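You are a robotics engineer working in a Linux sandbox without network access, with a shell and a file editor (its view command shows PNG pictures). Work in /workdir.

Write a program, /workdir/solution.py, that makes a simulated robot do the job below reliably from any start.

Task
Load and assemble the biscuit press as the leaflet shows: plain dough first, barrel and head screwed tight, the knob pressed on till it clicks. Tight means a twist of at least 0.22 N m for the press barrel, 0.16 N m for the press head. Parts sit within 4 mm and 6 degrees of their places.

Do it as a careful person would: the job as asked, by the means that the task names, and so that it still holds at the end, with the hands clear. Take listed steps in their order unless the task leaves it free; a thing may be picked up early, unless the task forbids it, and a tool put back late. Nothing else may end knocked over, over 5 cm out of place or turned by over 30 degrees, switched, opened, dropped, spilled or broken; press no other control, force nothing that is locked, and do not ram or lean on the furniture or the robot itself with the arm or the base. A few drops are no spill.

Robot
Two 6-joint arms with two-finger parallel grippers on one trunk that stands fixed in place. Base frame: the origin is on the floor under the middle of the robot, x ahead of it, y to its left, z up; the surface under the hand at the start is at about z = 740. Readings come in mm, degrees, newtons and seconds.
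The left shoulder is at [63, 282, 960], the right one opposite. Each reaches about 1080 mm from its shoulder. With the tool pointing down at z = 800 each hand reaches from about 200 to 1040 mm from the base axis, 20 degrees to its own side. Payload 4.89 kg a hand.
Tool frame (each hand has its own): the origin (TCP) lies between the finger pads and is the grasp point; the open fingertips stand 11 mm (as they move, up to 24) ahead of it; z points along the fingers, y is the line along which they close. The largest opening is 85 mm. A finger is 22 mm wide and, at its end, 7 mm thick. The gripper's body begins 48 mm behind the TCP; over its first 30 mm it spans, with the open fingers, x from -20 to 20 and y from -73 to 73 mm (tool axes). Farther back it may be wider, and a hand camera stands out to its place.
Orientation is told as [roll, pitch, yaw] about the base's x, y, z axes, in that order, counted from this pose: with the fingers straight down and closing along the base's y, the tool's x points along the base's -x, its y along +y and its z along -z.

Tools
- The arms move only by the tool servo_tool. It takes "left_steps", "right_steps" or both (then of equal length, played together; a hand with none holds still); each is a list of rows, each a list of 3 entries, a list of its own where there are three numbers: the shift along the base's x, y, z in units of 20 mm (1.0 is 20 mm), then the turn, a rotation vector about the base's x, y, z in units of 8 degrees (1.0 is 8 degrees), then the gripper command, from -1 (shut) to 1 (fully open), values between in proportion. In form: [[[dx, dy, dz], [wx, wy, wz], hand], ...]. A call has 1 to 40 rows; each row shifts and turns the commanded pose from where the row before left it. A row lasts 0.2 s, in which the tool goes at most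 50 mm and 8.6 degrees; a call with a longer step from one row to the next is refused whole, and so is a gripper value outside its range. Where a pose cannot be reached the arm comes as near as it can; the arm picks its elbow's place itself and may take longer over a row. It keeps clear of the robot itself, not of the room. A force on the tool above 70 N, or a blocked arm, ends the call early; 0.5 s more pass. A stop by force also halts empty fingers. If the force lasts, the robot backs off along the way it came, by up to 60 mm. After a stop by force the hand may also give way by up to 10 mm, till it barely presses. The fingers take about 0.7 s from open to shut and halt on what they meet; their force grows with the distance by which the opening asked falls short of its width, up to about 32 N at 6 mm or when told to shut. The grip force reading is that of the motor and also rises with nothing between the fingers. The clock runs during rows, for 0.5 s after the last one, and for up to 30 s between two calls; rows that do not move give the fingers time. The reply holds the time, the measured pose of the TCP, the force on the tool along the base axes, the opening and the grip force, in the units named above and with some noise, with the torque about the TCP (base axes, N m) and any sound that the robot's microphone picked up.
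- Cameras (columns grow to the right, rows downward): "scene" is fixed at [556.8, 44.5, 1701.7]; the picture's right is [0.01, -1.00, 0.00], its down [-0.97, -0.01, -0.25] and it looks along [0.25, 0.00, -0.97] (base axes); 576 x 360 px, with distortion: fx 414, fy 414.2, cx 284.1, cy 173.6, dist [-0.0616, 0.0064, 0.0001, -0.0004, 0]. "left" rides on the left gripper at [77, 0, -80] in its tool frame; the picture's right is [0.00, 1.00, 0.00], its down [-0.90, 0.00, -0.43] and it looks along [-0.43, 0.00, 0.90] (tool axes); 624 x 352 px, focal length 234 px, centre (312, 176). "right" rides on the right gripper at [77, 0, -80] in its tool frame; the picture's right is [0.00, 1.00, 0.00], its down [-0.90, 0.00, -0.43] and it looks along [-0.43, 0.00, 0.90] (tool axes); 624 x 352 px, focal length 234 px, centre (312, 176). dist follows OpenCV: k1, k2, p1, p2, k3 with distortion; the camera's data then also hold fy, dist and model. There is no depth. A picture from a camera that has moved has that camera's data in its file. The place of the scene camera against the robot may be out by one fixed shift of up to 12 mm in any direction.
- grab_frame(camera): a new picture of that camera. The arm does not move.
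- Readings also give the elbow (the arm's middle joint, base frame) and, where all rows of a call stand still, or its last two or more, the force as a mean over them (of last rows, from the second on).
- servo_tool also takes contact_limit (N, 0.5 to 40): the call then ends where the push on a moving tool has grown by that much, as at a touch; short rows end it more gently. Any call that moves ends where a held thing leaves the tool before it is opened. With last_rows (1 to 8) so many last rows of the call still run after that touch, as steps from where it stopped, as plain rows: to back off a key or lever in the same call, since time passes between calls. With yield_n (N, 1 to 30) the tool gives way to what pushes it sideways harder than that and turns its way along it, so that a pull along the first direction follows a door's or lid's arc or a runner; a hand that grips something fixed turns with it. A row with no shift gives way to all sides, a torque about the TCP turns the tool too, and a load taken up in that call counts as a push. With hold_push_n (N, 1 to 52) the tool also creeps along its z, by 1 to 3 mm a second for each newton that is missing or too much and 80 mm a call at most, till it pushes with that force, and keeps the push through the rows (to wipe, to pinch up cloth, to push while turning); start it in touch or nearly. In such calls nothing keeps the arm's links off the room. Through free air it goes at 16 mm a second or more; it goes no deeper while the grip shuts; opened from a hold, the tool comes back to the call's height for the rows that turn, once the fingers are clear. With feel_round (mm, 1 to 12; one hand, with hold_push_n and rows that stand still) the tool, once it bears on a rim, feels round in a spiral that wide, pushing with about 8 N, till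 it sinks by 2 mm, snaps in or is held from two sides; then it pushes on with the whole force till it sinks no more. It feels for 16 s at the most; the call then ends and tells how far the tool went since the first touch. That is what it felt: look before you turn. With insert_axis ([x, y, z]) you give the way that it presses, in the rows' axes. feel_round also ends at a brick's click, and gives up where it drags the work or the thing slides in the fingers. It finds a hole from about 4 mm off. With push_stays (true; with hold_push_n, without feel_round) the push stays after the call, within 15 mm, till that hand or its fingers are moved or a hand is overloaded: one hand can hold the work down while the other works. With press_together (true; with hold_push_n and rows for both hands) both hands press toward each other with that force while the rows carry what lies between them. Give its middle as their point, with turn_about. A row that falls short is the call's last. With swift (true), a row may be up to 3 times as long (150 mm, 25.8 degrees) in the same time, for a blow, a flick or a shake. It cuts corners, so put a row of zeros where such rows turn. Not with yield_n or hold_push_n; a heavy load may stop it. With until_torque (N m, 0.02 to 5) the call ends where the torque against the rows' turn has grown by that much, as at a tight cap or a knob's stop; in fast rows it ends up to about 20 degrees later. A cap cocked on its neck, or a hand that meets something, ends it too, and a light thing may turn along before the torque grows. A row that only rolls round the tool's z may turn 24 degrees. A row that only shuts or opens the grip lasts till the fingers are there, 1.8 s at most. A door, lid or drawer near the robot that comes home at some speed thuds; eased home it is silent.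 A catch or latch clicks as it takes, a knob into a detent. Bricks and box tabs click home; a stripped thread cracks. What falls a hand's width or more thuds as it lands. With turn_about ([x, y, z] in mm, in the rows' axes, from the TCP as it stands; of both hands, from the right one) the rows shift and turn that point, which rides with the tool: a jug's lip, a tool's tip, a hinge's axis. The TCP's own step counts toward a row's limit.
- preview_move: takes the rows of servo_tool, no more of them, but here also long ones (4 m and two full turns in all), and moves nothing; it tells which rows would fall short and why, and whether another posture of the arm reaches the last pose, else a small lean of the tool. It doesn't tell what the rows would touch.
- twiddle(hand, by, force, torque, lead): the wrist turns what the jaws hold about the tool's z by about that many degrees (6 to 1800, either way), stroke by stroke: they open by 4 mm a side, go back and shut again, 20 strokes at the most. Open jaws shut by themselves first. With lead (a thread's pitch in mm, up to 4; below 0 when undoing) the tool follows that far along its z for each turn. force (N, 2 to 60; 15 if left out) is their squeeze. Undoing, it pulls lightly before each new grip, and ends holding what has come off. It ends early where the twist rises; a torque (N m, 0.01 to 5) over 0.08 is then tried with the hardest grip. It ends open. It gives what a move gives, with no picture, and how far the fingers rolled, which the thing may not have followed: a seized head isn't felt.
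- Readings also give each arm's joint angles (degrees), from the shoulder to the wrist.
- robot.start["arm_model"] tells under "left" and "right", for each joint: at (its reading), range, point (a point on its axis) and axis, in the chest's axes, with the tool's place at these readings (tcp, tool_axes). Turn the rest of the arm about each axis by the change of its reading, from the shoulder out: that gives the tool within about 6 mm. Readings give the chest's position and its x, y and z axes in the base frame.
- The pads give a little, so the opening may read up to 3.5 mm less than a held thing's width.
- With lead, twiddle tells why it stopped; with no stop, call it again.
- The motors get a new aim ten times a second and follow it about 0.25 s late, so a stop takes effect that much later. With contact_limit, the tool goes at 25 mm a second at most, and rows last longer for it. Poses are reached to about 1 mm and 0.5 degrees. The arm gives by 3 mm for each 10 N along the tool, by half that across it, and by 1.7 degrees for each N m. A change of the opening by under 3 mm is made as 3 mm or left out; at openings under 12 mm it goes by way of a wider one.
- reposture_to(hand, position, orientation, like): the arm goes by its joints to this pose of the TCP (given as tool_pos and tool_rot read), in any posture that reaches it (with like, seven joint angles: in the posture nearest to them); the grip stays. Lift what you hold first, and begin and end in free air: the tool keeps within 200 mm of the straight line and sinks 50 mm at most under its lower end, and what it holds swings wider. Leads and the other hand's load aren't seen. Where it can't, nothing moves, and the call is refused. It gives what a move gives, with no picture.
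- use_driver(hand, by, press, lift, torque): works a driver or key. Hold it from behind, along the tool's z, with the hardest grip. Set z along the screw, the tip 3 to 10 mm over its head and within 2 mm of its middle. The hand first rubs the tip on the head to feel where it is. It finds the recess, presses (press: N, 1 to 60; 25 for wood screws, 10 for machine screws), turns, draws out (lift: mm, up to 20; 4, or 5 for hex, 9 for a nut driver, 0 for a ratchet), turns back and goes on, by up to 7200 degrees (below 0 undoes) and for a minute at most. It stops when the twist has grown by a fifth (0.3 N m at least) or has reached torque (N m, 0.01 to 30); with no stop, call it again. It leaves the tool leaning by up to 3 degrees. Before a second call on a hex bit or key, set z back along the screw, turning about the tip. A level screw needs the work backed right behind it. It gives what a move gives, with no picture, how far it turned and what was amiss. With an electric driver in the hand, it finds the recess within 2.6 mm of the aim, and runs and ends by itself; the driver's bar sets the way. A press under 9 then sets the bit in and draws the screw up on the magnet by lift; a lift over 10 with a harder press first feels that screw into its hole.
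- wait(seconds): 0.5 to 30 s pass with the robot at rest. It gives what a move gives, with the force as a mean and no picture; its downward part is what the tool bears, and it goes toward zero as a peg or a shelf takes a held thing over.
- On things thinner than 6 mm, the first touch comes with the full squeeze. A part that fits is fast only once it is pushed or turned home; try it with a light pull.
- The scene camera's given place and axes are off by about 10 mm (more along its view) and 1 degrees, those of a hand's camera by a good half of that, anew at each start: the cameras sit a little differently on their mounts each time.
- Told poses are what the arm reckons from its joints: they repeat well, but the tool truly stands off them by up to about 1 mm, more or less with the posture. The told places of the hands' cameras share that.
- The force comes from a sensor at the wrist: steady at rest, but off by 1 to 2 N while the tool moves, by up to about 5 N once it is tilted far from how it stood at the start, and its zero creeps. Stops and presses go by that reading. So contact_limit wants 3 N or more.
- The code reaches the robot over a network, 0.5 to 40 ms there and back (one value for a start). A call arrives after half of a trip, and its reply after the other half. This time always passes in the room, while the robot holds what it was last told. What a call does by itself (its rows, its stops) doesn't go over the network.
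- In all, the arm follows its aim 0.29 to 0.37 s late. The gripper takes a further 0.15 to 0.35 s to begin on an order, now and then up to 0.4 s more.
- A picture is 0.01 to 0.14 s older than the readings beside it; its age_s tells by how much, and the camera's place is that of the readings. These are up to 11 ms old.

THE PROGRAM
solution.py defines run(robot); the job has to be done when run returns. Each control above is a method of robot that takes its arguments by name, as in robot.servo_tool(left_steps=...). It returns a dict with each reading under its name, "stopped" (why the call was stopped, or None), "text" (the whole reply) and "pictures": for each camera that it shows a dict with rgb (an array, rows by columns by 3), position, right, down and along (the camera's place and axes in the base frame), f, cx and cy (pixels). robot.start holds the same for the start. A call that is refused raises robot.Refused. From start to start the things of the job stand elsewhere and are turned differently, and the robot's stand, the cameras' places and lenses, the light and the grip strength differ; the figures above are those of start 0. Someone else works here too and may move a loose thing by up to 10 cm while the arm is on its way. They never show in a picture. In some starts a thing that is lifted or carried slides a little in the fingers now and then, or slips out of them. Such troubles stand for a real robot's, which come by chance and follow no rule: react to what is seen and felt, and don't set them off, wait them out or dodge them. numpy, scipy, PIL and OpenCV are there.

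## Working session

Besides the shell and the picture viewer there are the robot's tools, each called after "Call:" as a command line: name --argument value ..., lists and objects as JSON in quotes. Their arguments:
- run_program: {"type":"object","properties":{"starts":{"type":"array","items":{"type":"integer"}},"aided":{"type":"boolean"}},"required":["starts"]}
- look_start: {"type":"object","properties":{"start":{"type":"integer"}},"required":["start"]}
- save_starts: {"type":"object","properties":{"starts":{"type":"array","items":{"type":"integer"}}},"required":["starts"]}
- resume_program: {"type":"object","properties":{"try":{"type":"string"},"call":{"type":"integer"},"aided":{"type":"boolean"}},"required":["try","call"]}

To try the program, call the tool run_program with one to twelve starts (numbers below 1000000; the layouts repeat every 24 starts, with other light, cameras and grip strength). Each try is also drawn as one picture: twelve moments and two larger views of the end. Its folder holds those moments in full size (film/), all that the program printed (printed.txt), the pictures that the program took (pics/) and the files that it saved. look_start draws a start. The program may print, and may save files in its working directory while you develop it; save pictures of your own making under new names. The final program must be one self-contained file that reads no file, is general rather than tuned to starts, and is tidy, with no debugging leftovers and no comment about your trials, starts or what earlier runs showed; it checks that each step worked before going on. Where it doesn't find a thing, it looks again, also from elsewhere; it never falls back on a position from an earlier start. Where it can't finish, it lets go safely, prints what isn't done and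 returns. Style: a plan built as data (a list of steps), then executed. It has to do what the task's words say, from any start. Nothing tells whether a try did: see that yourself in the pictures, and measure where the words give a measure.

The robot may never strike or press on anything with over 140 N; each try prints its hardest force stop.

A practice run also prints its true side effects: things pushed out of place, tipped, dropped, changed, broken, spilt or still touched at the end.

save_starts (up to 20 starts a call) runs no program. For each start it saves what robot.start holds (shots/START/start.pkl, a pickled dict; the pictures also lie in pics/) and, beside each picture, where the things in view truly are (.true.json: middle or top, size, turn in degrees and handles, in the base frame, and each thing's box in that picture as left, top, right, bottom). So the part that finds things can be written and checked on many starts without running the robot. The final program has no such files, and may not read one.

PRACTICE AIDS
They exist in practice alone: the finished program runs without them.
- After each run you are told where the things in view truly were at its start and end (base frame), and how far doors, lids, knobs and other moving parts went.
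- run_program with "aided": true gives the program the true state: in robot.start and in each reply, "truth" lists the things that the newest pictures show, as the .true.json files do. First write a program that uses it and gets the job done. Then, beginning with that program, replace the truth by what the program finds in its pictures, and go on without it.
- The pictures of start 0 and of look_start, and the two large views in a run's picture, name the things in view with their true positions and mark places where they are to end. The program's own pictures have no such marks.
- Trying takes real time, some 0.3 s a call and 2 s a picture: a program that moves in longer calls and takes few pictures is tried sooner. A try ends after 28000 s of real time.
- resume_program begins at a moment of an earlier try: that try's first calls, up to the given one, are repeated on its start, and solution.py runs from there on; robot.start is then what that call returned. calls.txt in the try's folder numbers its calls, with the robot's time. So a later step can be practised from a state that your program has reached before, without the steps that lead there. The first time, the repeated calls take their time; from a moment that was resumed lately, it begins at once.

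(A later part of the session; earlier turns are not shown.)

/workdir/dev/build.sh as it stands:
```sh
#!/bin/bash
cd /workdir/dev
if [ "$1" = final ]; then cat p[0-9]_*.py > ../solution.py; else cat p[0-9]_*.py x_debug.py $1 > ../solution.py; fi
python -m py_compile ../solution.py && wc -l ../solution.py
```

```bash
cd /workdir/dev; cat p6_steps.py
```

```text
# --------------------------------------------------------------------------------- the assembly

WORK_HEIGHT = 1040.0  # the highest that a hand works over the press
STANDOFF = 110.0  # from where a steadying hand comes in
THREAD_LENGTH = 7.5
SCREW_PUSH = 12.0
TOUCH_DEPTH = 7.0  # how far the fingertips feel for a part below where its top is due
TWIST_MARGIN = 0.05  # N m, for the noise of the torque reading


def sight_press(crew, picture, but=None):
    """Corrects the place of the press by its topmost part, if the picture takes that in."""
    scene, parts = crew.scene, [crew.known(name) for name in ("foot", *crew.fitted) if name != but]
    top = max(parts, key=lambda thing: thing.pos[2] + thing.shape.height).copy()
    around, before = scene.others(but) + [hand.load for hand in crew.hands if hand.hold], top.pos.copy()
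    edges = picture.edges(top, around, 2)
    if edges is None or edges.length.sum() < 40:
        return
    adjust([top], [picture], around, only_shifted, (6, 4, 2, 1.5))
    edges = picture.edges(top, around, 2)
    if edges is None or edges.support < 0.25 * edges.length.sum():
        raise Trouble("the press is no longer where it was seen")
    scene.things["foot"].nudge(top.pos - before)
    crew.restack()


def look_into_press(crew, hand):
    """A picture from straight over the press, with the hand beside it."""
    lens = at_height(crew.known("foot").pos, crew.rim_height() + 135)
    rot = upright(np.arange(-180, 180, 15))
    pos = lens - rot @ (LENS_PLACE + [-8, 0, 0])
    gap = crew.clearance(hand, pos, rot, hand.opening)
    best = np.argmax(np.minimum(gap, 20) - 0.05 * norm(turn_vector(rot @ hand.rot.T)))
    crew.travel(hand, pos[best], rot[best])
    picture = hand.look()
    sight_press(crew, picture, but="rod")  # seen end on, it tells too little
    return picture


def bring_over(crew, hand, gap=4.0):
    """Brings the held part upright just over the top of the press, by sight."""
    hold = hand.hold
    drop = crew.rim_height() - crew.seat(hold.thing.name)[2]
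    place = crew.pose_at_press(hold, drop + 30)
    if place is None:
        raise Trouble(f"the {hold.thing.name} cannot be brought to the press")
    crew.carry(hand, *place)
    picture = hand.look()
    crew.follow_load(hand, picture)
    sight_press(crew, picture)
    yaw = azimuth(-(place[1] @ turn(swing(hold.thing.axis, -UP)).T)[:, 0])
    pos, rot = hold.poses(crew.seat(hold.thing.name) + (drop + gap) * UP, yaw)
    hand.go(at_height(pos, hand.pos[2]), rot)
    if hand.feel(pos - hand.pos, limit=4, stride=4) > 2:
        raise Trouble(f"the {hold.thing.name} hangs lower than it was seen")
    hand.settle(pos, rot)


def lower_in(crew, hand, depth, slack):
    """Lowers the held part until its underside is so deep under the press's top, trying a little aside if it is caught."""
    goal, centre, rot = crew.rim_height() - depth, hand.pos.copy(), hand.rot
    for aside in [STILL] + [0.8 * heading(angle) for angle in (0, 120, 240)] + [1.5 * heading(angle) for angle in (60, 180, 300)]:
        if aside.any():
            hand.shift((centre[2] - hand.pos[2]) * UP)
            hand.settle(centre + aside, rot)
        if hand.feel((goal - hand.load.pos[2]) * UP, limit=3) < slack:
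            return
    hand.shift((centre[2] + 15 - hand.pos[2]) * UP)
    raise Trouble(f"the {hand.hold.thing.name} does not go in")


def leave(crew, hand, opening=None):
    """Lets go of a part in the press and lifts the hand off it."""
    crew.fitted.append(hand.hold.thing.name)
    crew.release(hand, opening)
    crew.restack()
    hand.go(hand.pos + 45 * UP, hand.rot, stride=12)


def touch_top(crew, hand, name, aside=STILL):
    """How far a fitted part stands above its seat, as felt with the shut fingertips."""
    thing = crew.known(name)
    top = thing.pos + thing.shape.height * UP + aside
    hand.grip(0)
    over = at_height(top, crew.rim_height() + 22 + tip_length(0))
    crew.travel(hand, over, upright(yaw_and_tilt(hand.rot)[0]))
    hand.feel((top[2] - TOUCH_DEPTH - hand.tips[2]) * UP, limit=3)
    high = hand.tips[2] - top[2]
    hand.go(over + 15 * UP, hand.rot)
    return high


def steadying_pose(crew, point, width, hands, lifts=(0,), least_gap=5):
    """A hand and a nearly level pose of it that grip the press on its axis while the other hand works above.

    Also tells the least of the lifts by which the press has to be raised for that.
    """
    yaw, lean = np.array(list(product(range(-180, 180, 5), (-75, -82)))).T
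    rot, opening, press = upright(yaw + 180, lean), min(width + 30, FULL_OPENING), ["foot", *crew.fitted]
    for lift in lifts:
        pos, choices = point + lift * UP - (tip_length(width) - 9) * rot[:, :, 2], []
        way = [pos - share * STANDOFF * rot[:, :, 2] for share in (0, 0.25, 0.5, 0.75, 1)]
        for rank, hand in enumerate(hands):
            gap = np.min([crew.clearance(hand, p, rot, opening, ignore=press) for p in way], 0)
            above = [crew.other(hand).kin.slack(point + (lift + 80) * UP, upright(yaw + spin)) for spin in range(140, 201, 10)]
            slack = np.min([hand.kin.slack(p, rot) for p in way] + above, 0)
            usable = (gap > least_gap) & (slack > 1) & (hand.sign * rot[:, 1, 2] < 0)
            merit = np.minimum(gap, 30) / 2 + np.minimum(slack, 12) - 0.1 * lean - 3 * rank
            choices += [(merit[k], (hand, k)) for k in np.flatnonzero(usable)]
        for hand, k in best_of(choices, 12):
            if crew.way(hand, way[-1][k], rot[k]):
                return hand, pos[k], rot[k], lift
    raise Trouble("no hand can get at the press to steady it")


@contextmanager
def steadied(crew, hand, pos, rot, width):
    """Holds the press from the side with this hand while the block runs."""
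    hand.asked = min(width + 30, FULL_OPENING)
    crew.travel(hand, pos - STANDOFF * rot[:, 2], rot)
    try:
        hand.go(pos - 45 * rot[:, 2], rot, stride=15)
        hand.reach_for("press", pos, rot)
        idle = hand.force
        hand.grip(0)
        if abs(hand.opening - width) > 4:
            raise Trouble("the steadying hand has not got the press")
        hand.rest()
        hand.shift(rot[:, 1] * np.clip(GIVE * (hand.force - idle) @ rot[:, 1], -2, 2))
        yield
    finally:
        hand.grip(width + 30)
        hand.go(pos - STANDOFF * rot[:, 2], rot, stride=15)


def choose_site(crew, foot):
    """The best place for the press that both hands reach from above, and the parts that are in the way there."""
    spots = crew.scene.spots("foot")
    if foot.tilt < 3 and norm(spots - foot.pos).min() < 9:
        spots = np.vstack([foot.pos, spots])
    slack = np.min([hand.kin.slack_over(spots, WORK_HEIGHT) for hand in crew.hands], 0)
    room = crew.scene.room("foot", spots)
    cost = 999 * (slack < 2) + 2 * np.maximum(14 - slack, 0) + 0.1 * np.abs(spots[:, 1]) + 12 * (norm(spots - foot.pos) > 0)
    for name, gap in room.items():
        cost += 0.3 * np.clip(45 - gap, 0, 45 - ELBOW_ROOM) + (gap < ELBOW_ROOM) * 25 if name in PARTS else 999 * (gap < 25) + np.maximum(50 - gap, 0)
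    best = cost.argmin()
    return spots[best], [name for name, gap in room.items() if gap[best] < ELBOW_ROOM]


def set_up(crew, name):
    """Stands the foot where both hands can work on it, and sharpens both cameras' places on it."""
    for _ in range(8):
        foot = crew.inspect(name)
        crew.site, in_the_way = choose_site(crew, foot)
        for other in in_the_way:
            crew.relocate(crew.inspect(other))
        if norm(crew.site - foot.pos) < 8 and foot.tilt < 3:
            break
        if not in_the_way:
            crew.relocate(foot, [crew.site])
    else:
        raise Trouble("the foot does not stay where it is put")
    for hand in sorted(crew.hands, key=lambda hand: norm(hand.pos - foot.pos)):
        yaws = np.array([-120, -40, 40, 120]) + 15 * hand.sign
        pictures = crew.views(hand, [(foot.pos + height * UP - aside * rot[:, 0], rot) for rot in upright(yaws)
                                     for height, aside in ((90, 0), (110, 60))])
        if crew.scene.fit(foot, pictures) < GOOD_MATCH:
            raise Trouble("the foot is no longer where it was seen")
        adjust([foot], pictures, crew.scene.others(), standing_at(BOARD_TOP), (3, 2, 1.5, 1.5), [hand])


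def still_outside(crew, name):
    """Whether a part has yet to be brought; one that is nowhere in sight, or was lost over the press, may be in there."""
    losses = [hand.losses.pop(name) for hand in crew.hands if name in hand.losses]
    if name not in crew.scene.things or any(norm((pos - crew.seat(name))[:2]) < 25 for pos in losses):
        crew.fitted.append(name)
        crew.restack()
    return name not in crew.fitted


def not_inside(crew, name):
    crew.fitted.remove(name)
    del crew.scene.things[name]
    return Trouble(f"the {name} is not in the press")


def lay_in(crew, name):
    """Lets the disc fall into the foot from just over the rim, and feels that it lies flat."""
    if still_outside(crew, name):
        hand = crew.fetch(name, 14)
        bring_over(crew, hand, gap=10)
        hand.feel((crew.rim_height() - 2 - hand.tips[2]) * UP, limit=3)
        leave(crew, hand)
    hand = nearest_hand(crew)
    for aside in [STILL] + [9 * heading(angle) for angle in (0, 90, 180, 270)] + [STILL]:
        high = touch_top(crew, hand, name, aside)
        if high < 2 - TOUCH_DEPTH:
            raise not_inside(crew, name)
        if high < 2.6 and not aside.any():
            return
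    raise Trouble("the disc does not lie flat")


def nearest_hand(crew):
    """The hand that is at the press; with none there, one is brought over it."""
    foot = crew.known("foot")
    hand = min(crew.hands, key=lambda hand: norm(hand.pos - foot.pos))
    crew.park(crew.other(hand))
    if norm((hand.pos - foot.pos)[:2]) > 20:
        look_into_press(crew, hand)
    return hand


def fill_in(crew, name, hues):
    """Lowers a log of dough into the barrel, lets it slide down, and looks that it is there."""
    if still_outside(crew, name):
        hand = crew.fetch(name, 85)
        bring_over(crew, hand)
        lower_in(crew, hand, depth=hand.tips[2] - hand.load.pos[2] - 4, slack=5)
        leave(crew, hand)
    hand = nearest_hand(crew)
    picture, mouth = look_into_press(crew, hand), at_height(crew.seat(name), crew.rim_height())
    inside = mouth + [radius * heading(angle) for radius in (5, 10, 15) for angle in range(0, 360, 15)]
    if not crew.scene.tinted(picture, inside, hues):
        raise not_inside(crew, name)


def sink_in(crew, name):
    """Lets the piston slide down the barrel, and feels that it rests on both logs."""
    if still_outside(crew, name):
        hand = crew.fetch(name, 5)
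        bring_over(crew, hand)
        lower_in(crew, hand, depth=11, slack=4)
        leave(crew, hand, opening=30)
    high = touch_top(crew, nearest_hand(crew), name)
    if high < 1 - TOUCH_DEPTH:
        raise not_inside(crew, name)
    if high > 3:
        raise Trouble(f"the piston stands {high:.0f} mm over its place")


def stick_in(crew, name):
    """Lowers the rod through the head until it rests in the piston."""
    if still_outside(crew, name):
        hand = crew.fetch(name, 10)
        bring_over(crew, hand)
        lower_in(crew, hand, depth=crew.rim_height() - crew.seat(name)[2] + 1, slack=12)
        leave(crew, hand)
    high = touch_top(crew, nearest_hand(crew), name)
    if high < 1 - TOUCH_DEPTH:
        raise not_inside(crew, name)
    if high > 4:
        raise Trouble(f"the rod stands {high:.0f} mm over its place")


def stands_on_thread(crew, name):
    """Whether a threaded part is square on the press already, where it may have caught the thread."""
    thing = crew.known(name)
    off = thing.pos - crew.seat(name)
    return thing.tilt < 5 and norm(off[:2]) < 4 and off[2] < THREAD_LENGTH + 3


def take_on_thread(crew, name):
    """Grips a threaded part where it stands on the press; returns the hand."""
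    for hold in crew.holds(crew.inspect(name), PARTS[name].fitting, [0]):
        if crew.approach(hold.hand, hold.pos, hold.rot, hold.opening):
            crew.grasp(hold)
            return hold.hand
    raise Trouble(f"no hand gets at the {name} on the press")


def set_on_thread(crew, name):
    """Brings a threaded part and lowers it to where its thread is due; returns the hand."""
    hand = crew.fetch(name, THREAD_LENGTH)
    hold, taken = hand.hold, PARTS[name].fitting[0].reach * UP
    bring_over(crew, hand)
    if norm((hold.thing.pos - taken) / [1.6, 1.6, 7]) > 1 or hold.thing.tilt < 177:
        raise Trouble(f"the {name} has shifted in the fingers")
    centre = crew.seat(name)
    hand.roll(hand.room_to_roll(1))
    rot = upright(yaw_and_tilt(hand.rot)[0])
    hand.settle(at_height(centre - rot @ hold.thing.pos, hand.pos[2]), rot)
    hand.feel((centre[2] + THREAD_LENGTH - 4 - hand.load.pos[2]) * UP, limit=4, stride=1)
    return hand


def screw_on(crew, name):
    """Runs a threaded part down; one that meets no thread is set aside, to be tried the other way up."""
    begun = stands_on_thread(crew, name)
    hand = take_on_thread(crew, name) if begun else set_on_thread(crew, name)
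    high = hand.load.pos[2] - crew.seat(name)[2]
    if (begun or high > THREAD_LENGTH - 3) and run_down(hand, min(high, THREAD_LENGTH) if begun else THREAD_LENGTH):
        crew.scene.things["foot"].pos[:2] = hand.pos[:2]
        leave(crew, hand)
        return
    hand.shift(30 * UP)
    try:
        crew.set_down(hand, crew.handy_spots([hand], name))
    finally:
        if name in TWO_ENDED and high < THREAD_LENGTH - 1:
            crew.scene.tops[name] = -UP
    raise Trouble(f"the {name} takes no thread")


def run_down(hand, length):
    """Turns the held part in strokes until it seats; backs it out again if it has not sunk by that length."""
    sunk = turned = 0.0
    while turned < 5 * 360:
        hand.play([(STILL, STILL)] * 4, hold_push_n=SCREW_PUSH)
        height, stroke = hand.pos[2], min(hand.room_to_roll(-1), 320)
        seated = not hand.roll(-stroke, stride=10, hold_push_n=SCREW_PUSH, until_torque=0.15)
        sunk, turned = sunk + height - hand.pos[2], turned + stroke
        hand.check_hold()
        if not seated:
            hand.shift(GIVE * SCREW_PUSH * UP)
        if seated or (turned > 600 and sunk < 1):
            break
        hand.grip(hand.hold.opening)
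        hand.roll(hand.room_to_roll(1))
        hand.grip(0)
        hand.check_hold()
    taken = sunk >= length - 2.5 and (seated or sunk > 2)
    if not taken:
        unscrew(hand, turned)
    return taken


def unscrew(hand, angle):
    """Backs a part out of a thread that it has not taken well."""
    while angle > 0:
        hand.grip(hand.hold.opening)
        hand.roll(-hand.room_to_roll(-1))
        hand.grip(0)
        stroke = hand.room_to_roll(1)
        hand.roll(stroke, stride=10)
        hand.shift(1.5 * UP)
        angle -= stroke


def twist(hand, tight, idle):
    """Turns in small steps until the twist is well over what counts as tight; returns the most reached."""
    most, stalled, aim = 0.0, 0, tight + 2 * TWIST_MARGIN
    for _ in range(int(hand.room_to_roll(-1) / 2) - 15):
        hand.play([(STILL, -(2 if most < 0.6 * tight else 1) * UP)] + [(STILL, STILL)] * 2)
        now = hand.torque[2] - idle
        most, stalled = max(most, now), (stalled + 1) * (now < most + 0.02)
        if most > aim or (most > 0.6 * tight and stalled > 3):
            break
    for stride in (3, 6):  # in a weak grip the pads creep, and only a brisk turn gets more through them
        if most < tight + TWIST_MARGIN:
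            hand.roll(-15, stride, until_torque=float(aim - hand.torque[2] + idle))
            most = aim if "torque" in hand.stopped else most
    return most


def tighten(crew, name, tight, against, height, width, lifts):
    """Turns a part tight while the other hand holds the part that it is screwed to, lifted to where that hand gets at it."""
    grip, point = PARTS[name].fitting[0], lambda: crew.seat(against) + height * UP
    helper, _, side_rot, lift = steadying_pose(crew, point(), width, crew.hands[::-1], lifts)
    driver = crew.other(helper)
    crew.park(helper)
    rot = upright(azimuth(side_rot[:, 2]) + 190)
    place = lambda: crew.seat(name) + grip.reach * UP
    holding = lambda: abs(driver.opening - grip.width) < 4
    driver.asked = grip.width + 16
    crew.travel(driver, place() + 60 * UP, rot)
    sight_press(crew, driver.look())
    driver.reach_for(name, place(), rot)
    driver.grip(0)
    try:
        if holding():
            driver.shift(lift * UP, stride=6)
            driver.rest(5)
        if not holding():
            raise Trouble(f"the {name} is not between the fingers")
        idle = driver.torque[2]
        _, pos, side_rot, _ = steadying_pose(crew, point(), width, [helper], [lift], least_gap=2)
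        with steadied(crew, helper, pos, side_rot, width):
            reached = twist(driver, tight, idle)
    finally:
        driver.rest()
        if lift and holding():
            driver.feel((place()[2] - 4 - driver.pos[2]) * UP, limit=4, stride=3)
        driver.grip(grip.width + 16)
        driver.go(at_height(driver.pos, place()[2] + 60), driver.rot, stride=15)
    crew.park(helper)
    if reached < tight + TWIST_MARGIN:
        raise Trouble(f"the {name} took only {reached:.2f} N m")
    print(f"{name} tightened with {reached:.2f} N m")


def snap_on(crew, name):
    """Sets the knob on the rod; the other hand then pushes the rod up into it, which spares the dough."""
    hands = sorted(crew.hands, key=lambda hand: -norm(crew.known(name).pos - hand.kin.base))
    helper, _, side_rot, _ = steadying_pose(crew, crew.seat("rod") + 62 * UP, 10, hands)
    hand = crew.fetch(name, 10, [crew.other(helper)])
    bring_over(crew, hand)
    rot = upright(azimuth(side_rot[:, 2]) + 180) @ turn(swing(hand.hold.thing.axis, -UP))
    hand.go(hand.pos + 10 * UP, hand.rot)
    hand.settle(crew.seat(name) + 17 * UP - rot @ hand.hold.thing.pos, rot)
    lower_in(crew, hand, depth=10, slack=4)
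    _, pos, side_rot, _ = steadying_pose(crew, crew.seat("rod") + 62 * UP, 10, [helper], least_gap=2)
    with steadied(crew, helper, pos, side_rot, 10):
        helper.sounds.clear()
        risen = 0
        while risen < 26 and not any("snap" in sound or "click" in sound for sound in helper.sounds):
            helper.shift(2 * UP)
            risen += 2
        clicked = risen < 26
        helper.shift(2 * UP)
        helper.shift(-(risen - 3) * UP, stride=3)
    if not clicked:
        raise Trouble("the knob did not click")
    leave(crew, hand)


@dataclass(frozen=True)
class Step:
    words: str
    action: Callable
    part: str
    details: dict = field(default_factory=dict)


PLAN = [
    Step("stand the foot within reach", set_up, "foot"),
    Step("lay the disc in the foot", lay_in, "disc"),
    Step("screw the barrel on", screw_on, "barrel"),
    Step("tighten the barrel", tighten, "barrel", dict(tight=0.22, against="foot", height=25, width=64.4, lifts=(22, 36, 50, 70))),
    Step("load the plain dough", fill_in, "plain", dict(hues=(40, 100))),
    Step("load the cocoa dough", fill_in, "cocoa", dict(hues=(-10, 40))),
    Step("put the piston in", sink_in, "piston"),
    Step("screw the head on", screw_on, "head"),
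    Step("tighten the head", tighten, "head", dict(tight=0.16, against="barrel", height=60, width=48.8, lifts=(0, 20, 40))),
    Step("put the rod in", stick_in, "rod"),
    Step("press the knob on", snap_on, "knob"),
]
ATTEMPTS = 8


@contextmanager
def if_possible():
    try:
        yield
    except Exception as trouble:
        print(f"while drawing back: {trouble}")


def free_hands(crew):
    """Draws both hands back and sets down whatever is held; failing a free place, right where the hand is."""
    for hand in sorted(crew.hands, key=lambda hand: -hand.pos[2]):
        with if_possible():
            hand.go(hand.pos + 25 * UP, hand.rot, stride=8)
        if hand.hold:
            with if_possible():
                crew.set_down(hand, crew.handy_spots([hand], hand.hold.thing.name), tilt=90 * hand.hold.part.slender)
        if hand.hold:
            hand.shift((TABLE_TOP - hand.tips[2]) * UP, stride=2, contact_limit=3)
            crew.release(hand)
            hand.shift(HOVER * UP)
        hand.grip(max(hand.asked, hand.opening + 10))


def bring_back(crew):
    """Takes the half-built press straight back to its site, barely off the board, if it has a free lane."""
    scene, foot = crew.scene, crew.inspect("foot")
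    press = [thing for thing in scene.others() if norm((thing.pos - foot.pos)[:2]) < 10]
    names, lift = [thing.name for thing in press], (BOARD_TOP + 4 - foot.lowest) * UP
    lane = np.linspace(STILL, (crew.site - foot.pos) * [1, 1, 0], 10)
    if any(gap.min() < 1 for name, gap in scene.room("foot", foot.pos + lane).items() if name not in names):
        return
    handles = [name for name in ("barrel", "head") if name in crew.fitted] or ["foot"]
    holds = [hold for name in handles for hold in crew.holds(crew.known(name), PARTS[name].moving, np.arange(-60, 61, 15))]
    for hold in sorted(holds, key=lambda hold: hold.cost):
        hand, poses = hold.hand, hold.pos + np.vstack([lane + lift, lane[-1] + HOVER * UP])
        if (crew.clearance(hand, poses, np.array([hold.rot] * len(poses)), hold.opening, ignore=names).min() > 3
                and crew.approach(hand, hold.pos, hold.rot, hold.opening)):
            hand.reach_for("press", hold.pos, hold.rot)
            hand.grip(0)
            if abs(hand.opening - hold.width) < 4 and hand.shift(lift, stride=3):
                hand.shift(lane[-1], stride=4, contact_limit=6)
                hand.feel(-8 * UP)
            hand.grip(hold.opening)
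            for thing in press:
                thing.nudge((hand.pos - hold.pos) * [1, 1, 0])
            hand.go(hand.pos + HOVER * UP, hold.rot, stride=15)
            crew.survey()
            return


def take_stock(crew):
    """Looks over the table, and brings the press back if it has left its site."""
    crew.survey()
    if crew.site is not None and norm(crew.known("foot").pos - crew.site) > 15:
        if crew.fitted:
            bring_back(crew)
        else:
            set_up(crew, "foot")


def carry_out(crew, step):
    for attempt in range(ATTEMPTS):
        try:
            if attempt or crew.scene is None:
                take_stock(crew)
            step.action(crew, step.part, **step.details)
            return True
        except Exception as trouble:
            print(f"{step.words}: {trouble}")
            free_hands(crew)
    return False


def run(robot):
    crew = Crew(robot)
    todo = list(PLAN)
    while todo and carry_out(crew, todo[0]):
        print(f"done: {todo.pop(0).words}")
    for step in todo:
        print(f"NOT DONE: {step.words}")
    for hand in sorted(crew.hands, key=lambda hand: -hand.pos[2]) if crew.scene else ():
        with if_possible():
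            crew.park(hand)
```

```bash
cd /workdir/dev; sed -i 's/^ATTEMPTS = 8/ATTEMPTS = 12/' p6_steps.py; ./build.sh; (timeout 560 python dry.py -q 0:12 121 126 > /tmp/dry_a.txt 2>&1 &) ; timeout 560 python dry.py -q 12:24 207 208 252 > /tmp/dry_b.txt 2>&1; sleep 5; cut -c1-200 /tmp/dry_a.txt | tail -40; cut -c1-200 /tmp/dry_b.txt | tail -40
```

```text
2208 ../solution.py
8 ok picks 14 foot 752,-67 32s slack -4 hands (9, 'tighten the head') | screw the barrel on: the barrel takes no thread
11 ok picks 14 foot 778,-5 35s slack -3 hands (9, 'tighten the head') | screw the barrel on: the barrel takes no thread
121 ok picks 13 foot 756,-31 40s slack -3 hands (9, 'tighten the head') | no tip plain | shove plain
126 ok picks 16 foot 706,101 49s slack -2 hands (9, 'tighten the head') | screw the barrel on: the barrel takes no thread | no tip plain
20 ok picks 16 foot 752,-37 42s slack -2 hands (9, 'tighten the head') | screw the barrel on: the barrel takes no thread
207 ok picks 15 foot 757,2 38s slack -1 hands (9, 'tighten the head') | screw the barrel on: the barrel takes no thread | no tip plain
208 FAIL picks 76 foot 776,-5 102s slack -2 hands (26, 'tighten the barrel') | no tip cocoa | load the cocoa dough: the cocoa does not stay upright
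252 ok picks 11 foot 753,29 25s slack -3 hands (9, 'tighten the head') | no tip plain
```

```bash
cd /workdir/dev; cat p1_core.py
```

```text
"""Loads and assembles the biscuit press with two arms.

The parts are found in the hand cameras' pictures by colour and outline. A part that lies, leans
or is far away is first stood up at a handy place. Every part is then put in from above. Lengths
are in mm, angles in degrees, forces in N, all in the base frame unless a name says otherwise.
"""
import math
from contextlib import contextmanager
from dataclasses import dataclass, field
from functools import lru_cache
from itertools import product
from typing import Callable

import cv2
import numpy as np
from scipy.spatial.transform import Rotation


class Trouble(Exception):
    """A step did not work out; it may be tried again."""


# ---------------------------------------------------------------------------------- geometry

UP = np.array([0.0, 0.0, 1.0])
FINGERS_DOWN = np.diag([-1.0, 1.0, -1.0])


def unit(v):
    v = np.asarray(v, float)
    return v / np.maximum(np.linalg.norm(v, axis=-1, keepdims=True), 1e-9)


def norm(v):
    return np.linalg.norm(v, axis=-1)


def at_height(p, z):
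    return np.array([p[0], p[1], z], float)


def heading(angle):
    return np.array([math.cos(math.radians(angle)), math.sin(math.radians(angle)), 0.0])


def azimuth(v):
    return math.degrees(math.atan2(v[1], v[0]))


def angle_between(a, b):
    return math.degrees(math.acos(np.clip(unit(a) @ unit(b), -1, 1)))


def turn(vector):
    return Rotation.from_rotvec(np.asarray(vector, float), degrees=True).as_matrix()


def turn_vector(matrix):
    return Rotation.from_matrix(matrix).as_rotvec(degrees=True)


def swing(a, b):
    """The shortest turn that takes direction a to direction b, as a rotation vector."""
    axis = np.cross(a, b)
    if norm(axis) < 1e-9:
        axis = np.cross(a, [1.0, 0.0, 0.0] if abs(a[0]) < 0.9 else [0.0, 1.0, 0.0])
    return unit(axis) * angle_between(a, b)


def upright(yaw, lean=0.0):
    """Tool axes for fingers down; a lean tips them toward the yaw, with the camera below."""
    return turn(np.multiply.outer(yaw, UP)) @ turn(np.multiply.outer(lean, [0, -1, 0])) @ FINGERS_DOWN


def yaw_and_tilt(rot):
    tilt = swing(-UP, rot[:, 2])
    return azimuth(-(turn(-tilt) @ rot)[:, 0]), tilt


# ------------------------------------------------------------------------------- the hardware

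FULL_OPENING = 85.0
LENS_PLACE = np.array([77.0, 0.0, -80.0])
LENS_SPREAD = np.array([5.0, 5.0, 5.0, 0.6, 0.6, 0.6])  # how far a camera may sit off its told place
LINK_RADIUS = 50.0
GIVE = 0.3  # mm that the arm gives along the tool for each newton
SNUGNESS = (4.85, 4.85, 4.0, 3.1, 2.3, 1.9, 1.5)  # how much narrower than a log of dough the jaws are set, try by try
STILL = np.zeros(3)


def tip_length(opening):
    """How far the fingertips stand ahead of the TCP; they swing forward as they close."""
    return math.sqrt(57.5 ** 2 - (opening / 2 - 5.5) ** 2) - 33.0


def hand_blocks(opening):
    """The gripper with its camera as boxes in the tool frame: (low corner, high corner)."""
    tip, half = tip_length(opening), opening / 2
    knuckle = 58 + 15 * opening / FULL_OPENING
    side = [((-11, half, tip - 14), (11, half + 8, tip)),
            ((-11, half, tip - 30), (11, half + 15, tip - 14)),
            ((-14, half, tip - 56), (14, half + 26, tip - 30)),
            ((-20, 0, -80), (20, knuckle, tip - 62))]
    other = [((lo[0], -hi[1], lo[2]), (hi[0], -lo[1], hi[2])) for lo, hi in side]
    body = [((-38, -42, -145), (38, 42, -78)),
            ((-64, -20, -145), (-38, 20, -82)),
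            ((38, -8, -125), (70, 8, -88)),
            ((62, -18, -112), (104, 18, -70))]
    return np.array(side + other + body, float)


@lru_cache
def hand_points(opening):
    """Points spread over the boxes of the gripper."""
    points = []
    for lo, hi in hand_blocks(opening):
        pitch = 7.5 if hi[2] > -30 else 16
        grid = np.stack(np.meshgrid(*[np.linspace(a, b, max(2, math.ceil((b - a) / pitch) + 1))
                                      for a, b in zip(lo, hi)]), -1).reshape(-1, 3)
        points.append(grid[((grid == lo) | (grid == hi)).any(1)])
    return np.vstack(points)


class Kinematics:
    """Closed-form joint angles of one arm in its elbow-up posture; the left is the mirrored right."""

    def __init__(self, start, side):
        model = start["arm_model"][side]
        point, axis = np.array(model["point"]), np.array(model["axis"])
        self.mirror = np.array([1.0, -1.0 if side == "left" else 1.0, 1.0])
        self.base = point[0] + start["chest position"]
        self.upper = norm(np.cross(point[3] - point[1], axis[1]))
        self.fore = norm(np.cross(point[4] - point[3], axis[1]))
        self.offset = abs((point[6] - point[0]) @ axis[1])
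        self.wrist = abs((point[6] - point[4]) @ axis[5])
        self.tool = abs((model["tcp"] - point[5]) @ axis[6])
        limits = np.array(model["range"])[[0, 1, 3, 4, 5, 6]]
        self.low, self.high = limits[:, 0] + 4, limits[:, 1] - 4
        self.low[[0, 2, 4]] = -30, 16, 12  # neither swung outward, stretched, nor wrist in line
        self.high[4] = 137  # folded farther, the hand meets its own arm

    def solve(self, pos, rot):
        """Joint angles and points along the forearm and wrist, for any stack of poses."""
        rot = rot * self.mirror * self.mirror[:, None]
        x, z = rot[..., 0], rot[..., 2]
        centre = (pos - self.base) * self.mirror - self.tool * z
        reach = np.maximum(norm(centre[..., :2]), self.offset)
        pan = np.arctan2(centre[..., 1], centre[..., 0]) - np.arcsin(self.offset / reach)
        out = np.stack([np.cos(pan), np.sin(pan), 0 * pan], -1)
        inward = np.cross(UP, out)
        link = unit(np.cross(z, inward))
        wrist = centre - self.wrist * link - self.offset * inward
        bend = np.arccos(np.clip(((wrist ** 2).sum(-1) - self.upper ** 2 - self.fore ** 2)
                                 / (2 * self.upper * self.fore), -1, 1))
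        lift = (np.arctan2((wrist * out).sum(-1), wrist[..., 2])
                - np.arctan2(self.fore * np.sin(bend), self.upper + self.fore * np.cos(bend)))
        slope = np.arctan2(-link[..., 2], (link * out).sum(-1))
        roll = np.arctan2(-(x * np.cross(z, link)).sum(-1), -(x * link).sum(-1))
        flex = np.arccos(np.clip((z * inward).sum(-1), -1, 1))
        joints = np.degrees(np.stack([pan, lift, bend, lift + bend - slope, flex, roll], -1))
        elbow = self.upper * (np.sin(lift)[..., None] * out + np.cos(lift)[..., None] * UP)
        knee = wrist + self.offset * inward
        links = np.stack([(elbow + 3 * wrist) / 4, wrist - 35 * inward, wrist + 50 * inward,
                          knee - 38 * link, knee + 40 * link, centre - 35 * z, centre + 60 * z], -2)
        return joints, links * self.mirror + self.base

    def slack(self, pos, rot):
        """Degrees left to the nearest joint limit; below zero the pose is out of reach."""
        joints = self.solve(np.asarray(pos, float), rot)[0]
        return np.minimum(joints - self.low, self.high - joints).min(-1)

    def slack_over(self, spots, z):
        """The same with the fingers down, at a height over each of these spots."""
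        return self.slack(spots[:, None] * [1, 1, 0] + z * UP, upright(np.array([-90, 0, 90]))).max(1)


class Hand:
    """One arm with its gripper and camera; turns poses into rows."""

    def __init__(self, robot, side):
        self.robot, self.side = robot, side
        self.sign = 1 if side == "left" else -1
        self.kin = Kinematics(robot.start, side)
        self.sounds = []
        self.take(robot.start)
        camera = robot.start["pictures"][side]
        self.lens_axes = np.array([camera["right"], camera["down"], camera["along"]]) @ self.rot
        self.lens_fix = np.zeros(6)  # shift and turn of the true camera against the told one
        self.lens_trust = np.diag(1 / LENS_SPREAD)
        self.asked = min(self.opening, FULL_OPENING)
        self.hold = None
        self.losses = {}  # where it has lost things

    def take(self, reply):
        get = lambda name: np.array(reply[f"{self.side}_{name}"], float)
        self.pos, self.force, self.torque = get("tool_pos"), get("contact_force"), get("torque")
        self.rot = Rotation.from_euler("xyz", get("tool_rot"), degrees=True).as_matrix() @ FINGERS_DOWN
        self.opening = float(get("gripper_width"))
        self.stopped = reply.get("stopped") or ""
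        self.sounds += [line[6:].strip() for line in reply["text"].splitlines() if line.startswith("heard:")]

    @property
    def tips(self):
        return self.pos + self.rot[:, 2] * tip_length(self.opening)

    @property
    def load(self):
        return self.hold.thing.carried(self.pos, self.rot)

    def distance(self, points):
        """Distance from points to this gripper and its wrist."""
        blocks, local = hand_blocks(self.opening), ((points - self.pos) @ self.rot)[..., None, :]
        to_blocks = norm(np.maximum(np.maximum(blocks[:, 0] - local, local - blocks[:, 1]), 0)).min(-1)
        to_links = norm(points[..., None, :] - self.kin.solve(self.pos, self.rot)[1]).min(-1) - LINK_RADIUS
        return np.minimum(to_blocks, to_links)

    def look(self):
        self.rest(1)
        return Picture(self.robot.grab_frame(camera=self.side)["pictures"][self.side], self)

    def play(self, steps, **options):
        """Runs (shift, turn) steps as rows; tells whether they all ran."""
        grip = float(np.clip(self.asked / FULL_OPENING * 2 - 1, -1, 1))
        rows = [[(np.asarray(shift) / 20).tolist(), (np.asarray(spin) / 8).tolist(), grip] for shift, spin in steps]
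        for first in range(0, len(rows), 40):
            self.take(self.robot.servo_tool(**{self.side + "_steps": rows[first:first + 40]}, **options))
            if self.stopped:
                return False
        return True

    def rest(self, rows=3):
        self.play([(STILL, STILL)] * rows)

    def grip(self, opening):
        self.asked = min(opening, FULL_OPENING)
        self.rest(1)
        if self.stopped:
            self.rest(4)

    def preset(self, opening):
        """Sets the empty jaws a little under an opening; where they stop depends on where they come from."""
        for tries, run_up in enumerate((14, 9, 19, 11, 16, 7, 13, 21, 8, 18, 10, 15)):
            self.grip(opening + run_up)
            self.grip(opening - 0.2 * (tries // 3))
            self.rest()
            if opening - 0.8 < self.opening <= opening:
                return

    def slip_over(self, goal, width):
        """Slides the jaws down over a soft thing, set narrower than it is; closing them on it could crush it."""
        over, rot = at_height(goal, self.pos[2]), self.rot
        for snug in SNUGNESS:
            self.preset(width - snug)
            self.settle(over, rot)
            self.rest()
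            idle = self.force[2]
            for _ in range(30):
                self.play([(max(goal[2] - self.pos[2], -2) * UP, STILL)] + [(STILL, STILL)] * 2)
                if self.pos[2] < goal[2] + 1:
                    return
                if self.force[2] - idle > 4.2:
                    break
            self.grip(width + 8)
            self.go(over, rot)
        raise Trouble("the fingers do not slide over the dough")

    def pinch_off(self, width):
        """Grips a thin thing with the fingertips right on what it lies on; a full squeeze would shoot it out."""
        self.grip(width + 5)
        self.feel(-5 * UP, limit=3, stride=1)
        self.shift(-3 * UP)
        self.grip(width - 3.2)
        self.rest(6)

    def shift(self, by, stride=10.0, **options):
        count = max(1, math.ceil(norm(by) / stride))
        return self.play([(by / count, STILL)] * count, **options)

    def roll(self, by, stride=22.0, **options):
        """Turns about the tool's own axis, counterclockwise as seen from behind the hand."""
        count = max(1, math.ceil(abs(by) / stride))
        return self.play([(STILL, -self.rot[:, 2] * by / count)] * count, **options)

    def room_to_roll(self, direction):
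        angles = np.arange(5.0, 360.0, 5.0)
        slack = self.kin.slack(self.pos, turn(np.outer(angles, -direction * self.rot[:, 2])) @ self.rot)
        return angles[np.argmax(slack < 2)] - 5

    def route(self, start, goal, stride=25.0):
        """Poses along a straight line, turning the way round that the wrist allows, or None."""
        (pos0, rot0), (pos1, rot1) = start, goal
        (yaw0, tilt0), (yaw1, tilt1) = yaw_and_tilt(rot0), yaw_and_tilt(rot1)
        short = (yaw1 - yaw0 + 180) % 360 - 180
        for spin in (short, short - math.copysign(360, short)):
            count = max(1, math.ceil(max(norm(pos1 - pos0) / stride, (abs(spin) + norm(tilt1 - tilt0)) / 8.3)))
            share = np.arange(count + 1)[:, None] / count
            pos = pos0 + share * (pos1 - pos0)
            rot = turn(tilt0 + share * (tilt1 - tilt0)) @ upright(yaw0 + share[:, 0] * spin)
            joints = self.kin.solve(pos, rot)[0]
            inside = (joints > self.kin.low - 4) & (joints < self.kin.high + 3)
            if inside[1:].all() and np.abs(np.diff(joints, axis=0)).max() < 45:
                return pos, rot
        return None

    def go(self, pos, rot, stride=25.0):
        """Moves straight through free air."""
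        for _ in range(12):
            path = self.route((self.pos, self.rot), (pos, rot), stride)
            if path is None:
                raise Trouble(f"the {self.side} hand cannot reach {np.round(pos)}")
            turns = turn_vector(path[1][1:] @ path[1][:-1].transpose(0, 2, 1))
            if self.play(zip(np.diff(path[0], axis=0), turns)):
                if norm(pos - self.pos) < 2.5 and norm(turn_vector(rot @ self.rot.T)) < 2:
                    return
            elif "left the tool" not in self.stopped:
                raise Trouble(f"the {self.side} hand met something on its way")
            self.check_hold()
        raise Trouble(f"the {self.side} hand does not get to {np.round(pos)}")

    def check_hold(self):
        """The jaws close when a rigid part leaves them."""
        if self.hold and not self.hold.part.soft and (abs(self.opening - self.hold.width) > 4 or self.opening < self.asked + 0.8):
            self.lose_hold()

    def lose_hold(self):
        load, self.hold = self.load, None
        self.losses[load.name] = load.pos
        raise Trouble(f"the {load.name} is not between the fingers")

    def settle(self, pos, rot, within=0.3):
        """Nudges the tool until it reads the pose; the joints stick by about half a millimetre."""
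        self.go(pos, rot, stride=10)
        for _ in range(8):
            miss, askew = pos - self.pos, turn_vector(rot @ self.rot.T)
            if norm(miss[:2]) < within and abs(miss[2]) < 0.7 and norm(askew) < 0.6:
                break
            self.play([(0.6 * miss, 0.4 * askew)])

    def feel(self, by, limit=4.0, stride=2.0):
        """Shifts until the tool bears on something; returns how much of the way is left."""
        way, goal, idle = unit(by), self.pos + by, self.force
        left = norm(by)
        for _ in range(12):
            if self.shift(way * left, stride, contact_limit=limit):
                break
            self.check_hold()
            lost_touch = "left the tool" in self.stopped
            self.rest()
            before, left = left, (goal - self.pos) @ way
            if left < 0.5 or (idle - self.force) @ way > 0.6 * limit or (before - left < 0.7 and not lost_touch):
                break
        return (goal - self.pos) @ way

    def reach_for(self, name, pos, rot):
        """Feels its way to where it is to grip a thing."""
        if self.feel(pos - self.pos, limit=5, stride=4) > 2.5:
            raise Trouble(f"the fingers met something at the {name}")
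        self.settle(pos, rot)
```

```bash
cd /workdir/dev; cat dry.py
```

```text
"""dry.py [-v] N ...: kinematic dry run of the planner. N<24 true layout; N>=24 layout N%24 with things shuffled."""
from lib import *
import pickle, traceback, os
from multiprocessing import Pool
cv2.setNumThreads(1)
import lib; G=vars(lib)
if not os.path.exists('layouts.pkl'):
    L={}
    for s in range(96,120):
        d=load(s); st=d['start']
        for p in st['pictures'].values(): p['rgb']=np.zeros((4,4,3),np.uint8)
        L[s%24]=(st,d['truth'])
    pickle.dump(L,open('layouts.pkl','wb'))
LAY=pickle.load(open('layouts.pkl','rb'))
def drop(t,sc):
    pts=t.placed(t.shape.rings).reshape(-1,3); t.nudge(np.array([0,0,(sc.floor(pts)-pts[:,2]).max()]))
def world(n):
    st,T=LAY[n%24]; W=true_things(T); rng=np.random.default_rng(n); board=W.pop('board'); board.pos[2]=740; sc=Scene(board)
    W['holder'].pos[2]=752; W['holder'].rot=turn(T['beech holder']['yaw']*UP)
    for k,nm in NAMES.items():
        o=T[nm]
        if k!='board' and o['tilt']>3 and k!='barrel':
            t=Thing(k,STILL.copy(),turn((rng.uniform(0,360) if k=='knob' else -90)*UP)@turn([0,o['tilt'],0])); t.nudge(o['centre']-t.middle); drop(t,sc); W[k]=t
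    if W['barrel'].tilt>45 and rng.random()<0.5: W['barrel'].flip()
    if n>=24:
        for k in rng.permutation(['foot','barrel','plain','cocoa','piston','head','knob','foot'])[:3]:
            for _ in range(50):
                t=W[k].copy(); t.nudge(heading(rng.uniform(0,360))*rng.uniform(30,100),rng.uniform(0,360)*UP)
                if k not in('foot','head') and n>=120 and rng.random()<0.4:
                    t.nudge(STILL,swing(t.axis,turn(rng.uniform(0,360)*UP)@turn([0,rng.choice(t.shape.rest_tilts),0])@UP))
                drop(t,sc); pts=t.placed(t.shape.hull)
                if (sc.floor(pts)==752).all() and all(o.distance(np.r_[pts,t.placed(t.shape.skin)]).min()>5 for kk,o in W.items() if kk!=k): W[k]=t; break
    if n>=240 and W['barrel'].tilt>45:
        t=W['barrel']; w=unit(np.cross(t.axis,UP))*rng.choice([-1,1])
        for _ in range(60):
            pts=t.placed(np.r_[t.shape.hull,t.shape.skin])+w
            if (sc.floor(pts)!=752).any() or any(o.distance(pts).min()<0.5 for kk,o in W.items() if kk!='barrel'): break
            t.nudge(w)
    return st,board,W
class Fake:
    Refused=KeyboardInterrupt
    def __init__(s,st): s.start=st; s.calls=0; s.crew=None; s.worst=(99,''); s.slack=99; s.rows=0
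    def servo_tool(s,left_steps=None,right_steps=None,**k):
        h=s.crew.hands[left_steps is None]; pos,rot=h.pos.copy(),h.rot.copy(); s.calls+=1; P=[]; R=[]
        for d,w,g in left_steps or right_steps:
            pos=pos+np.array(d)*20; rot=turn(np.array(w)*8)@rot; P.append(pos); R.append(rot); s.rows+=1
            assert norm(np.array(d))<=2.5 and (norm(np.array(w))<=8.6/8 or (norm(np.array(d))==0 and norm(np.cross(w,rot[:,2]))<0.02 and norm(np.array(w))<=3))
        s.slack=min(s.slack,h.kin.slack(np.array(P),np.array(R)).min())
        if s.slack<-8: raise RuntimeError(f'out of reach {h.side} {pos}')
        o=s.crew.other(h); gap=o.distance(hand_points(round(h.opening))@np.array(R).transpose(0,2,1)+np.array(P)[:,None]).min()
        if gap<s.worst[0]: s.worst=(round(gap),s.step)
        w=(g+1)*42.5; sq=0
        tip=pos+rot[:,2]*(tip_length(40)-3)
        if w<h.opening+0.1:
            for t in [*s.crew.scene.others()]+([h.load] if h.hold else []) if s.crew.scene else []:
                ys=np.arange(-44,44,0.2); pts=(tip-np.array([0,3,6,9])[:,None,None]*rot[:,2]+np.array([0,3])[:,None,None,None]*rot[:,2]+ys[:,None]*rot[:,1]); ins=(t.distance(pts)<0).any((0,1))
                if ins.any() and w<np.ptp(ys[ins])<h.opening+2: 
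                    sq=3
                    if not(t.name in PARTS and PARTS[t.name].soft): w=np.ptp(ys[ins])
        if g==-1 and getattr(s,'steady',None) and h is s.helper: w=s.steady
        elif g==-1 and s.step.startswith('tighten') and getattr(h,'was',0)==-1: w=h.opening
        h.was=g
        if h.hold and w<h.hold.width: w,sq=(w if h.hold.part.soft else h.hold.width),3
        e=Rotation.from_matrix(rot@FINGERS_DOWN.T).as_euler('xyz',degrees=True); n=h.side+'_'
        return {n+'tool_pos':pos,n+'tool_rot':e,n+'contact_force':STILL,n+'torque':STILL,n+'gripper_width':w,n+'grasp_force':sq,'text':'heard: snap'}
ORIG={k:G[k] for k in('touch_top','screw_on','carry_out','steadying_pose','steadied','bring_back')}; O={k:getattr(Crew,k) for k in('pick','set_down','__init__','shove','tip_up','survey')}; feel0=Hand.feel; roll0=Hand.roll
def one(n):
    st,board,W=world(n); rb=Fake(st); out=[]; t0=time.time(); ev=[]; S=dict(sunk=0,flipped=False)
    def init(c,r): O['__init__'](c,r); rb.crew=c
    Crew.__init__=init; Hand.look=lambda h:None; G['adjust']=lambda *a,**k:None
    Crew.find_the_board=lambda c:setattr(c,'scene',Scene(board)); Scene.calibrate=lambda sc,*a:sc.white.update(a=1)
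    def search(sc,k,p,least):
        t=W[k].copy()
        if t.axis@sc.tops.get(k,STILL)<0: t.flip()
        if k=='barrel': S['flipped']=t.axis@W[k].axis<0
        sc.things[k]=t
    Scene.search=search; Scene.gone=lambda *a:False; Scene.colour_share=lambda *a:1; Scene.match=lambda *a:1; Scene.fit=lambda *a:1; Scene.tinted=lambda *a:True
    Crew.sight_of_load=lambda c,p,near:near; Crew.follow_load=lambda *a:None; G['sight_press']=lambda *a,**k:None; G['twist']=lambda *a:0.4
    def pick(c,h): ev.append(f'{h.thing.name}:{h.hand.side[0]}{h.lean:.0f}'); O['pick'](c,h)
    def set_down(c,h,*a,**k):
        nm=h.hold.thing.name; O['set_down'](c,h,*a,**k); t=c.scene.things[nm].copy()
        if t.tilt<PARTS[nm].rocking+5: t.nudge(STILL,swing(t.axis,UP))
        elif nm=='piston' and t.tilt<150: t.nudge(STILL,unit(swing(UP,t.axis))*(122-t.tilt))
        drop(t,c.scene)
        if nm=='barrel' and S['flipped']: t.flip()
        W[nm]=t; ev.append(f'>({t.middle[0]:.0f},{t.middle[1]:.0f},{t.tilt:.0f})')
    def shove(c,t):
        b=t.pos.copy(); out.append('shove '+t.name); O['shove'](c,t); W[t.name].nudge(t.pos-b); ev.append(f'shove{np.round(t.pos-b)}')
    Crew.shove=shove
    def tip_up(c,t):
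        r=O['tip_up'](c,t); ev.append(f'tip {r}')
        if r: w=W[t.name]=c.scene.things[t.name].copy(); w.nudge(STILL,swing(w.axis,UP)); drop(w,c.scene)
        else: out.append('no tip '+t.name)
        return r
    Crew.tip_up=tip_up
    Crew.pick=pick; Crew.set_down=set_down
    def touch(c,h,nm,*a): ORIG['touch_top'](c,h,nm,*a); return 0
    G['touch_top']=touch
    @contextmanager
    def steady(c,h,p,r,w):
        rb.steady=w; rb.helper=h; ev.append(f'[{h.side[0]} az{azimuth(r[:,2]):.0f} z{p[2]:.0f}]')
        with ORIG['steadied'](c,h,p,r,w): rb.steady=None; yield
    G['steadied']=steady
    def feel(h,by,*a,**k):
        c=rb.crew
        if rb.step.startswith('screw') and k.get('stride')==1 and h.hold and norm((h.load.pos-c.seat('foot'))[:2])<5 and not(h.hold.thing.name=='barrel' and S['flipped']):
            feel0(h,by+4*UP,*a,**k); S['sunk']=0; return 4
        if h.hold and by[2]<0:
            room=(h.load.placed(h.load.shape.hull)[:,2]-752).min(); by=by*min(1,max(room,0.01)/-by[2])
        return feel0(h,by,*a,**k)
    def roll(h,by,*a,**k):
        r=roll0(h,by,*a,**k)
        if k.get('until_torque'):
            d=min(-by/360*2.5,7.6-S['sunk']); h.pos[2]-=d; S['sunk']+=d
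            if S['sunk']>7.55: return False
            h.pos[2]-=0
        return r
    Hand.check_hold=lambda h:None; Hand.feel=feel; Hand.roll=roll; G['GIVE']=0
    rng=np.random.default_rng(n); when=rng.integers(2,11) if os.environ.get('MOVE') else -1
    def survey(c):
        if S.get('bb'): W['foot']=c.scene.things['foot'].copy()
        O['survey'](c)
    def bring(c):
        S['bb']=True; b=c.known('foot').pos.copy(); site=c.site.copy(); ORIG['bring_back'](c); S['bb']=False
        if norm(c.known('foot').pos-site)>5: out.append(f'STAYS at {b.round()} step {when}')
    Crew.survey=survey; G['bring_back']=bring
    def carry(c,s):
        rb.step=s.words
        if PLAN.index(s)==when:
            for _ in range(99):
                t=W['foot'].copy(); t.nudge(heading(rng.uniform(0,360))*rng.uniform(30,110)); pts=t.placed(t.shape.hull)
                if (c.scene.floor(pts)==752).all() and all(W[k].distance(np.r_[pts,t.placed(t.shape.skin)]).min()>8 for k in c.loose() if k!='foot'): W['foot']=t; break
            for h in c.hands: c.park(h)
            try: take_stock(c)
            except Trouble as e: out.append(f'stock {e}')
        return ORIG['carry_out'](c,s)
    G['carry_out']=carry
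    G['print']=lambda x:None if x.startswith('done') or 'tightened' in x else out.append(x)
    try: run(rb)
    except Exception: out.append(traceback.format_exc()[-500:])
    bad=[o for o in out if 'meets no thread' not in o]
    msgs=[o for o in dict.fromkeys(bad) if not o.startswith('NOT')]
    f=W['foot'].pos
    return f"{n} {'FAIL' if any(o.startswith(('NOT','Trace')) or 'Error' in o for o in out) else 'ok'} picks {sum(':' in e for e in ev)} foot {f[0]:.0f},{f[1]:.0f} {time.time()-t0:.0f}s slack {rb.slack:.0f} hands {rb.worst}", msgs, ' '.join(ev)
if __name__=='__main__':
    v='-v' in sys.argv; q='-q' in sys.argv; ns=[]
    for a in sys.argv[1:]:
        if a[0]!='-': ns+=list(range(*map(int,a.split(':')))) if ':' in a else [int(a)]
    for head,msgs,ev in Pool(2).imap(one,ns):
        if not q or msgs: sys.stdout.write(head+(' | '+' | '.join(msgs) if msgs else '')+('\n    '+ev if v else '')+'\n'); sys.stdout.flush()
```

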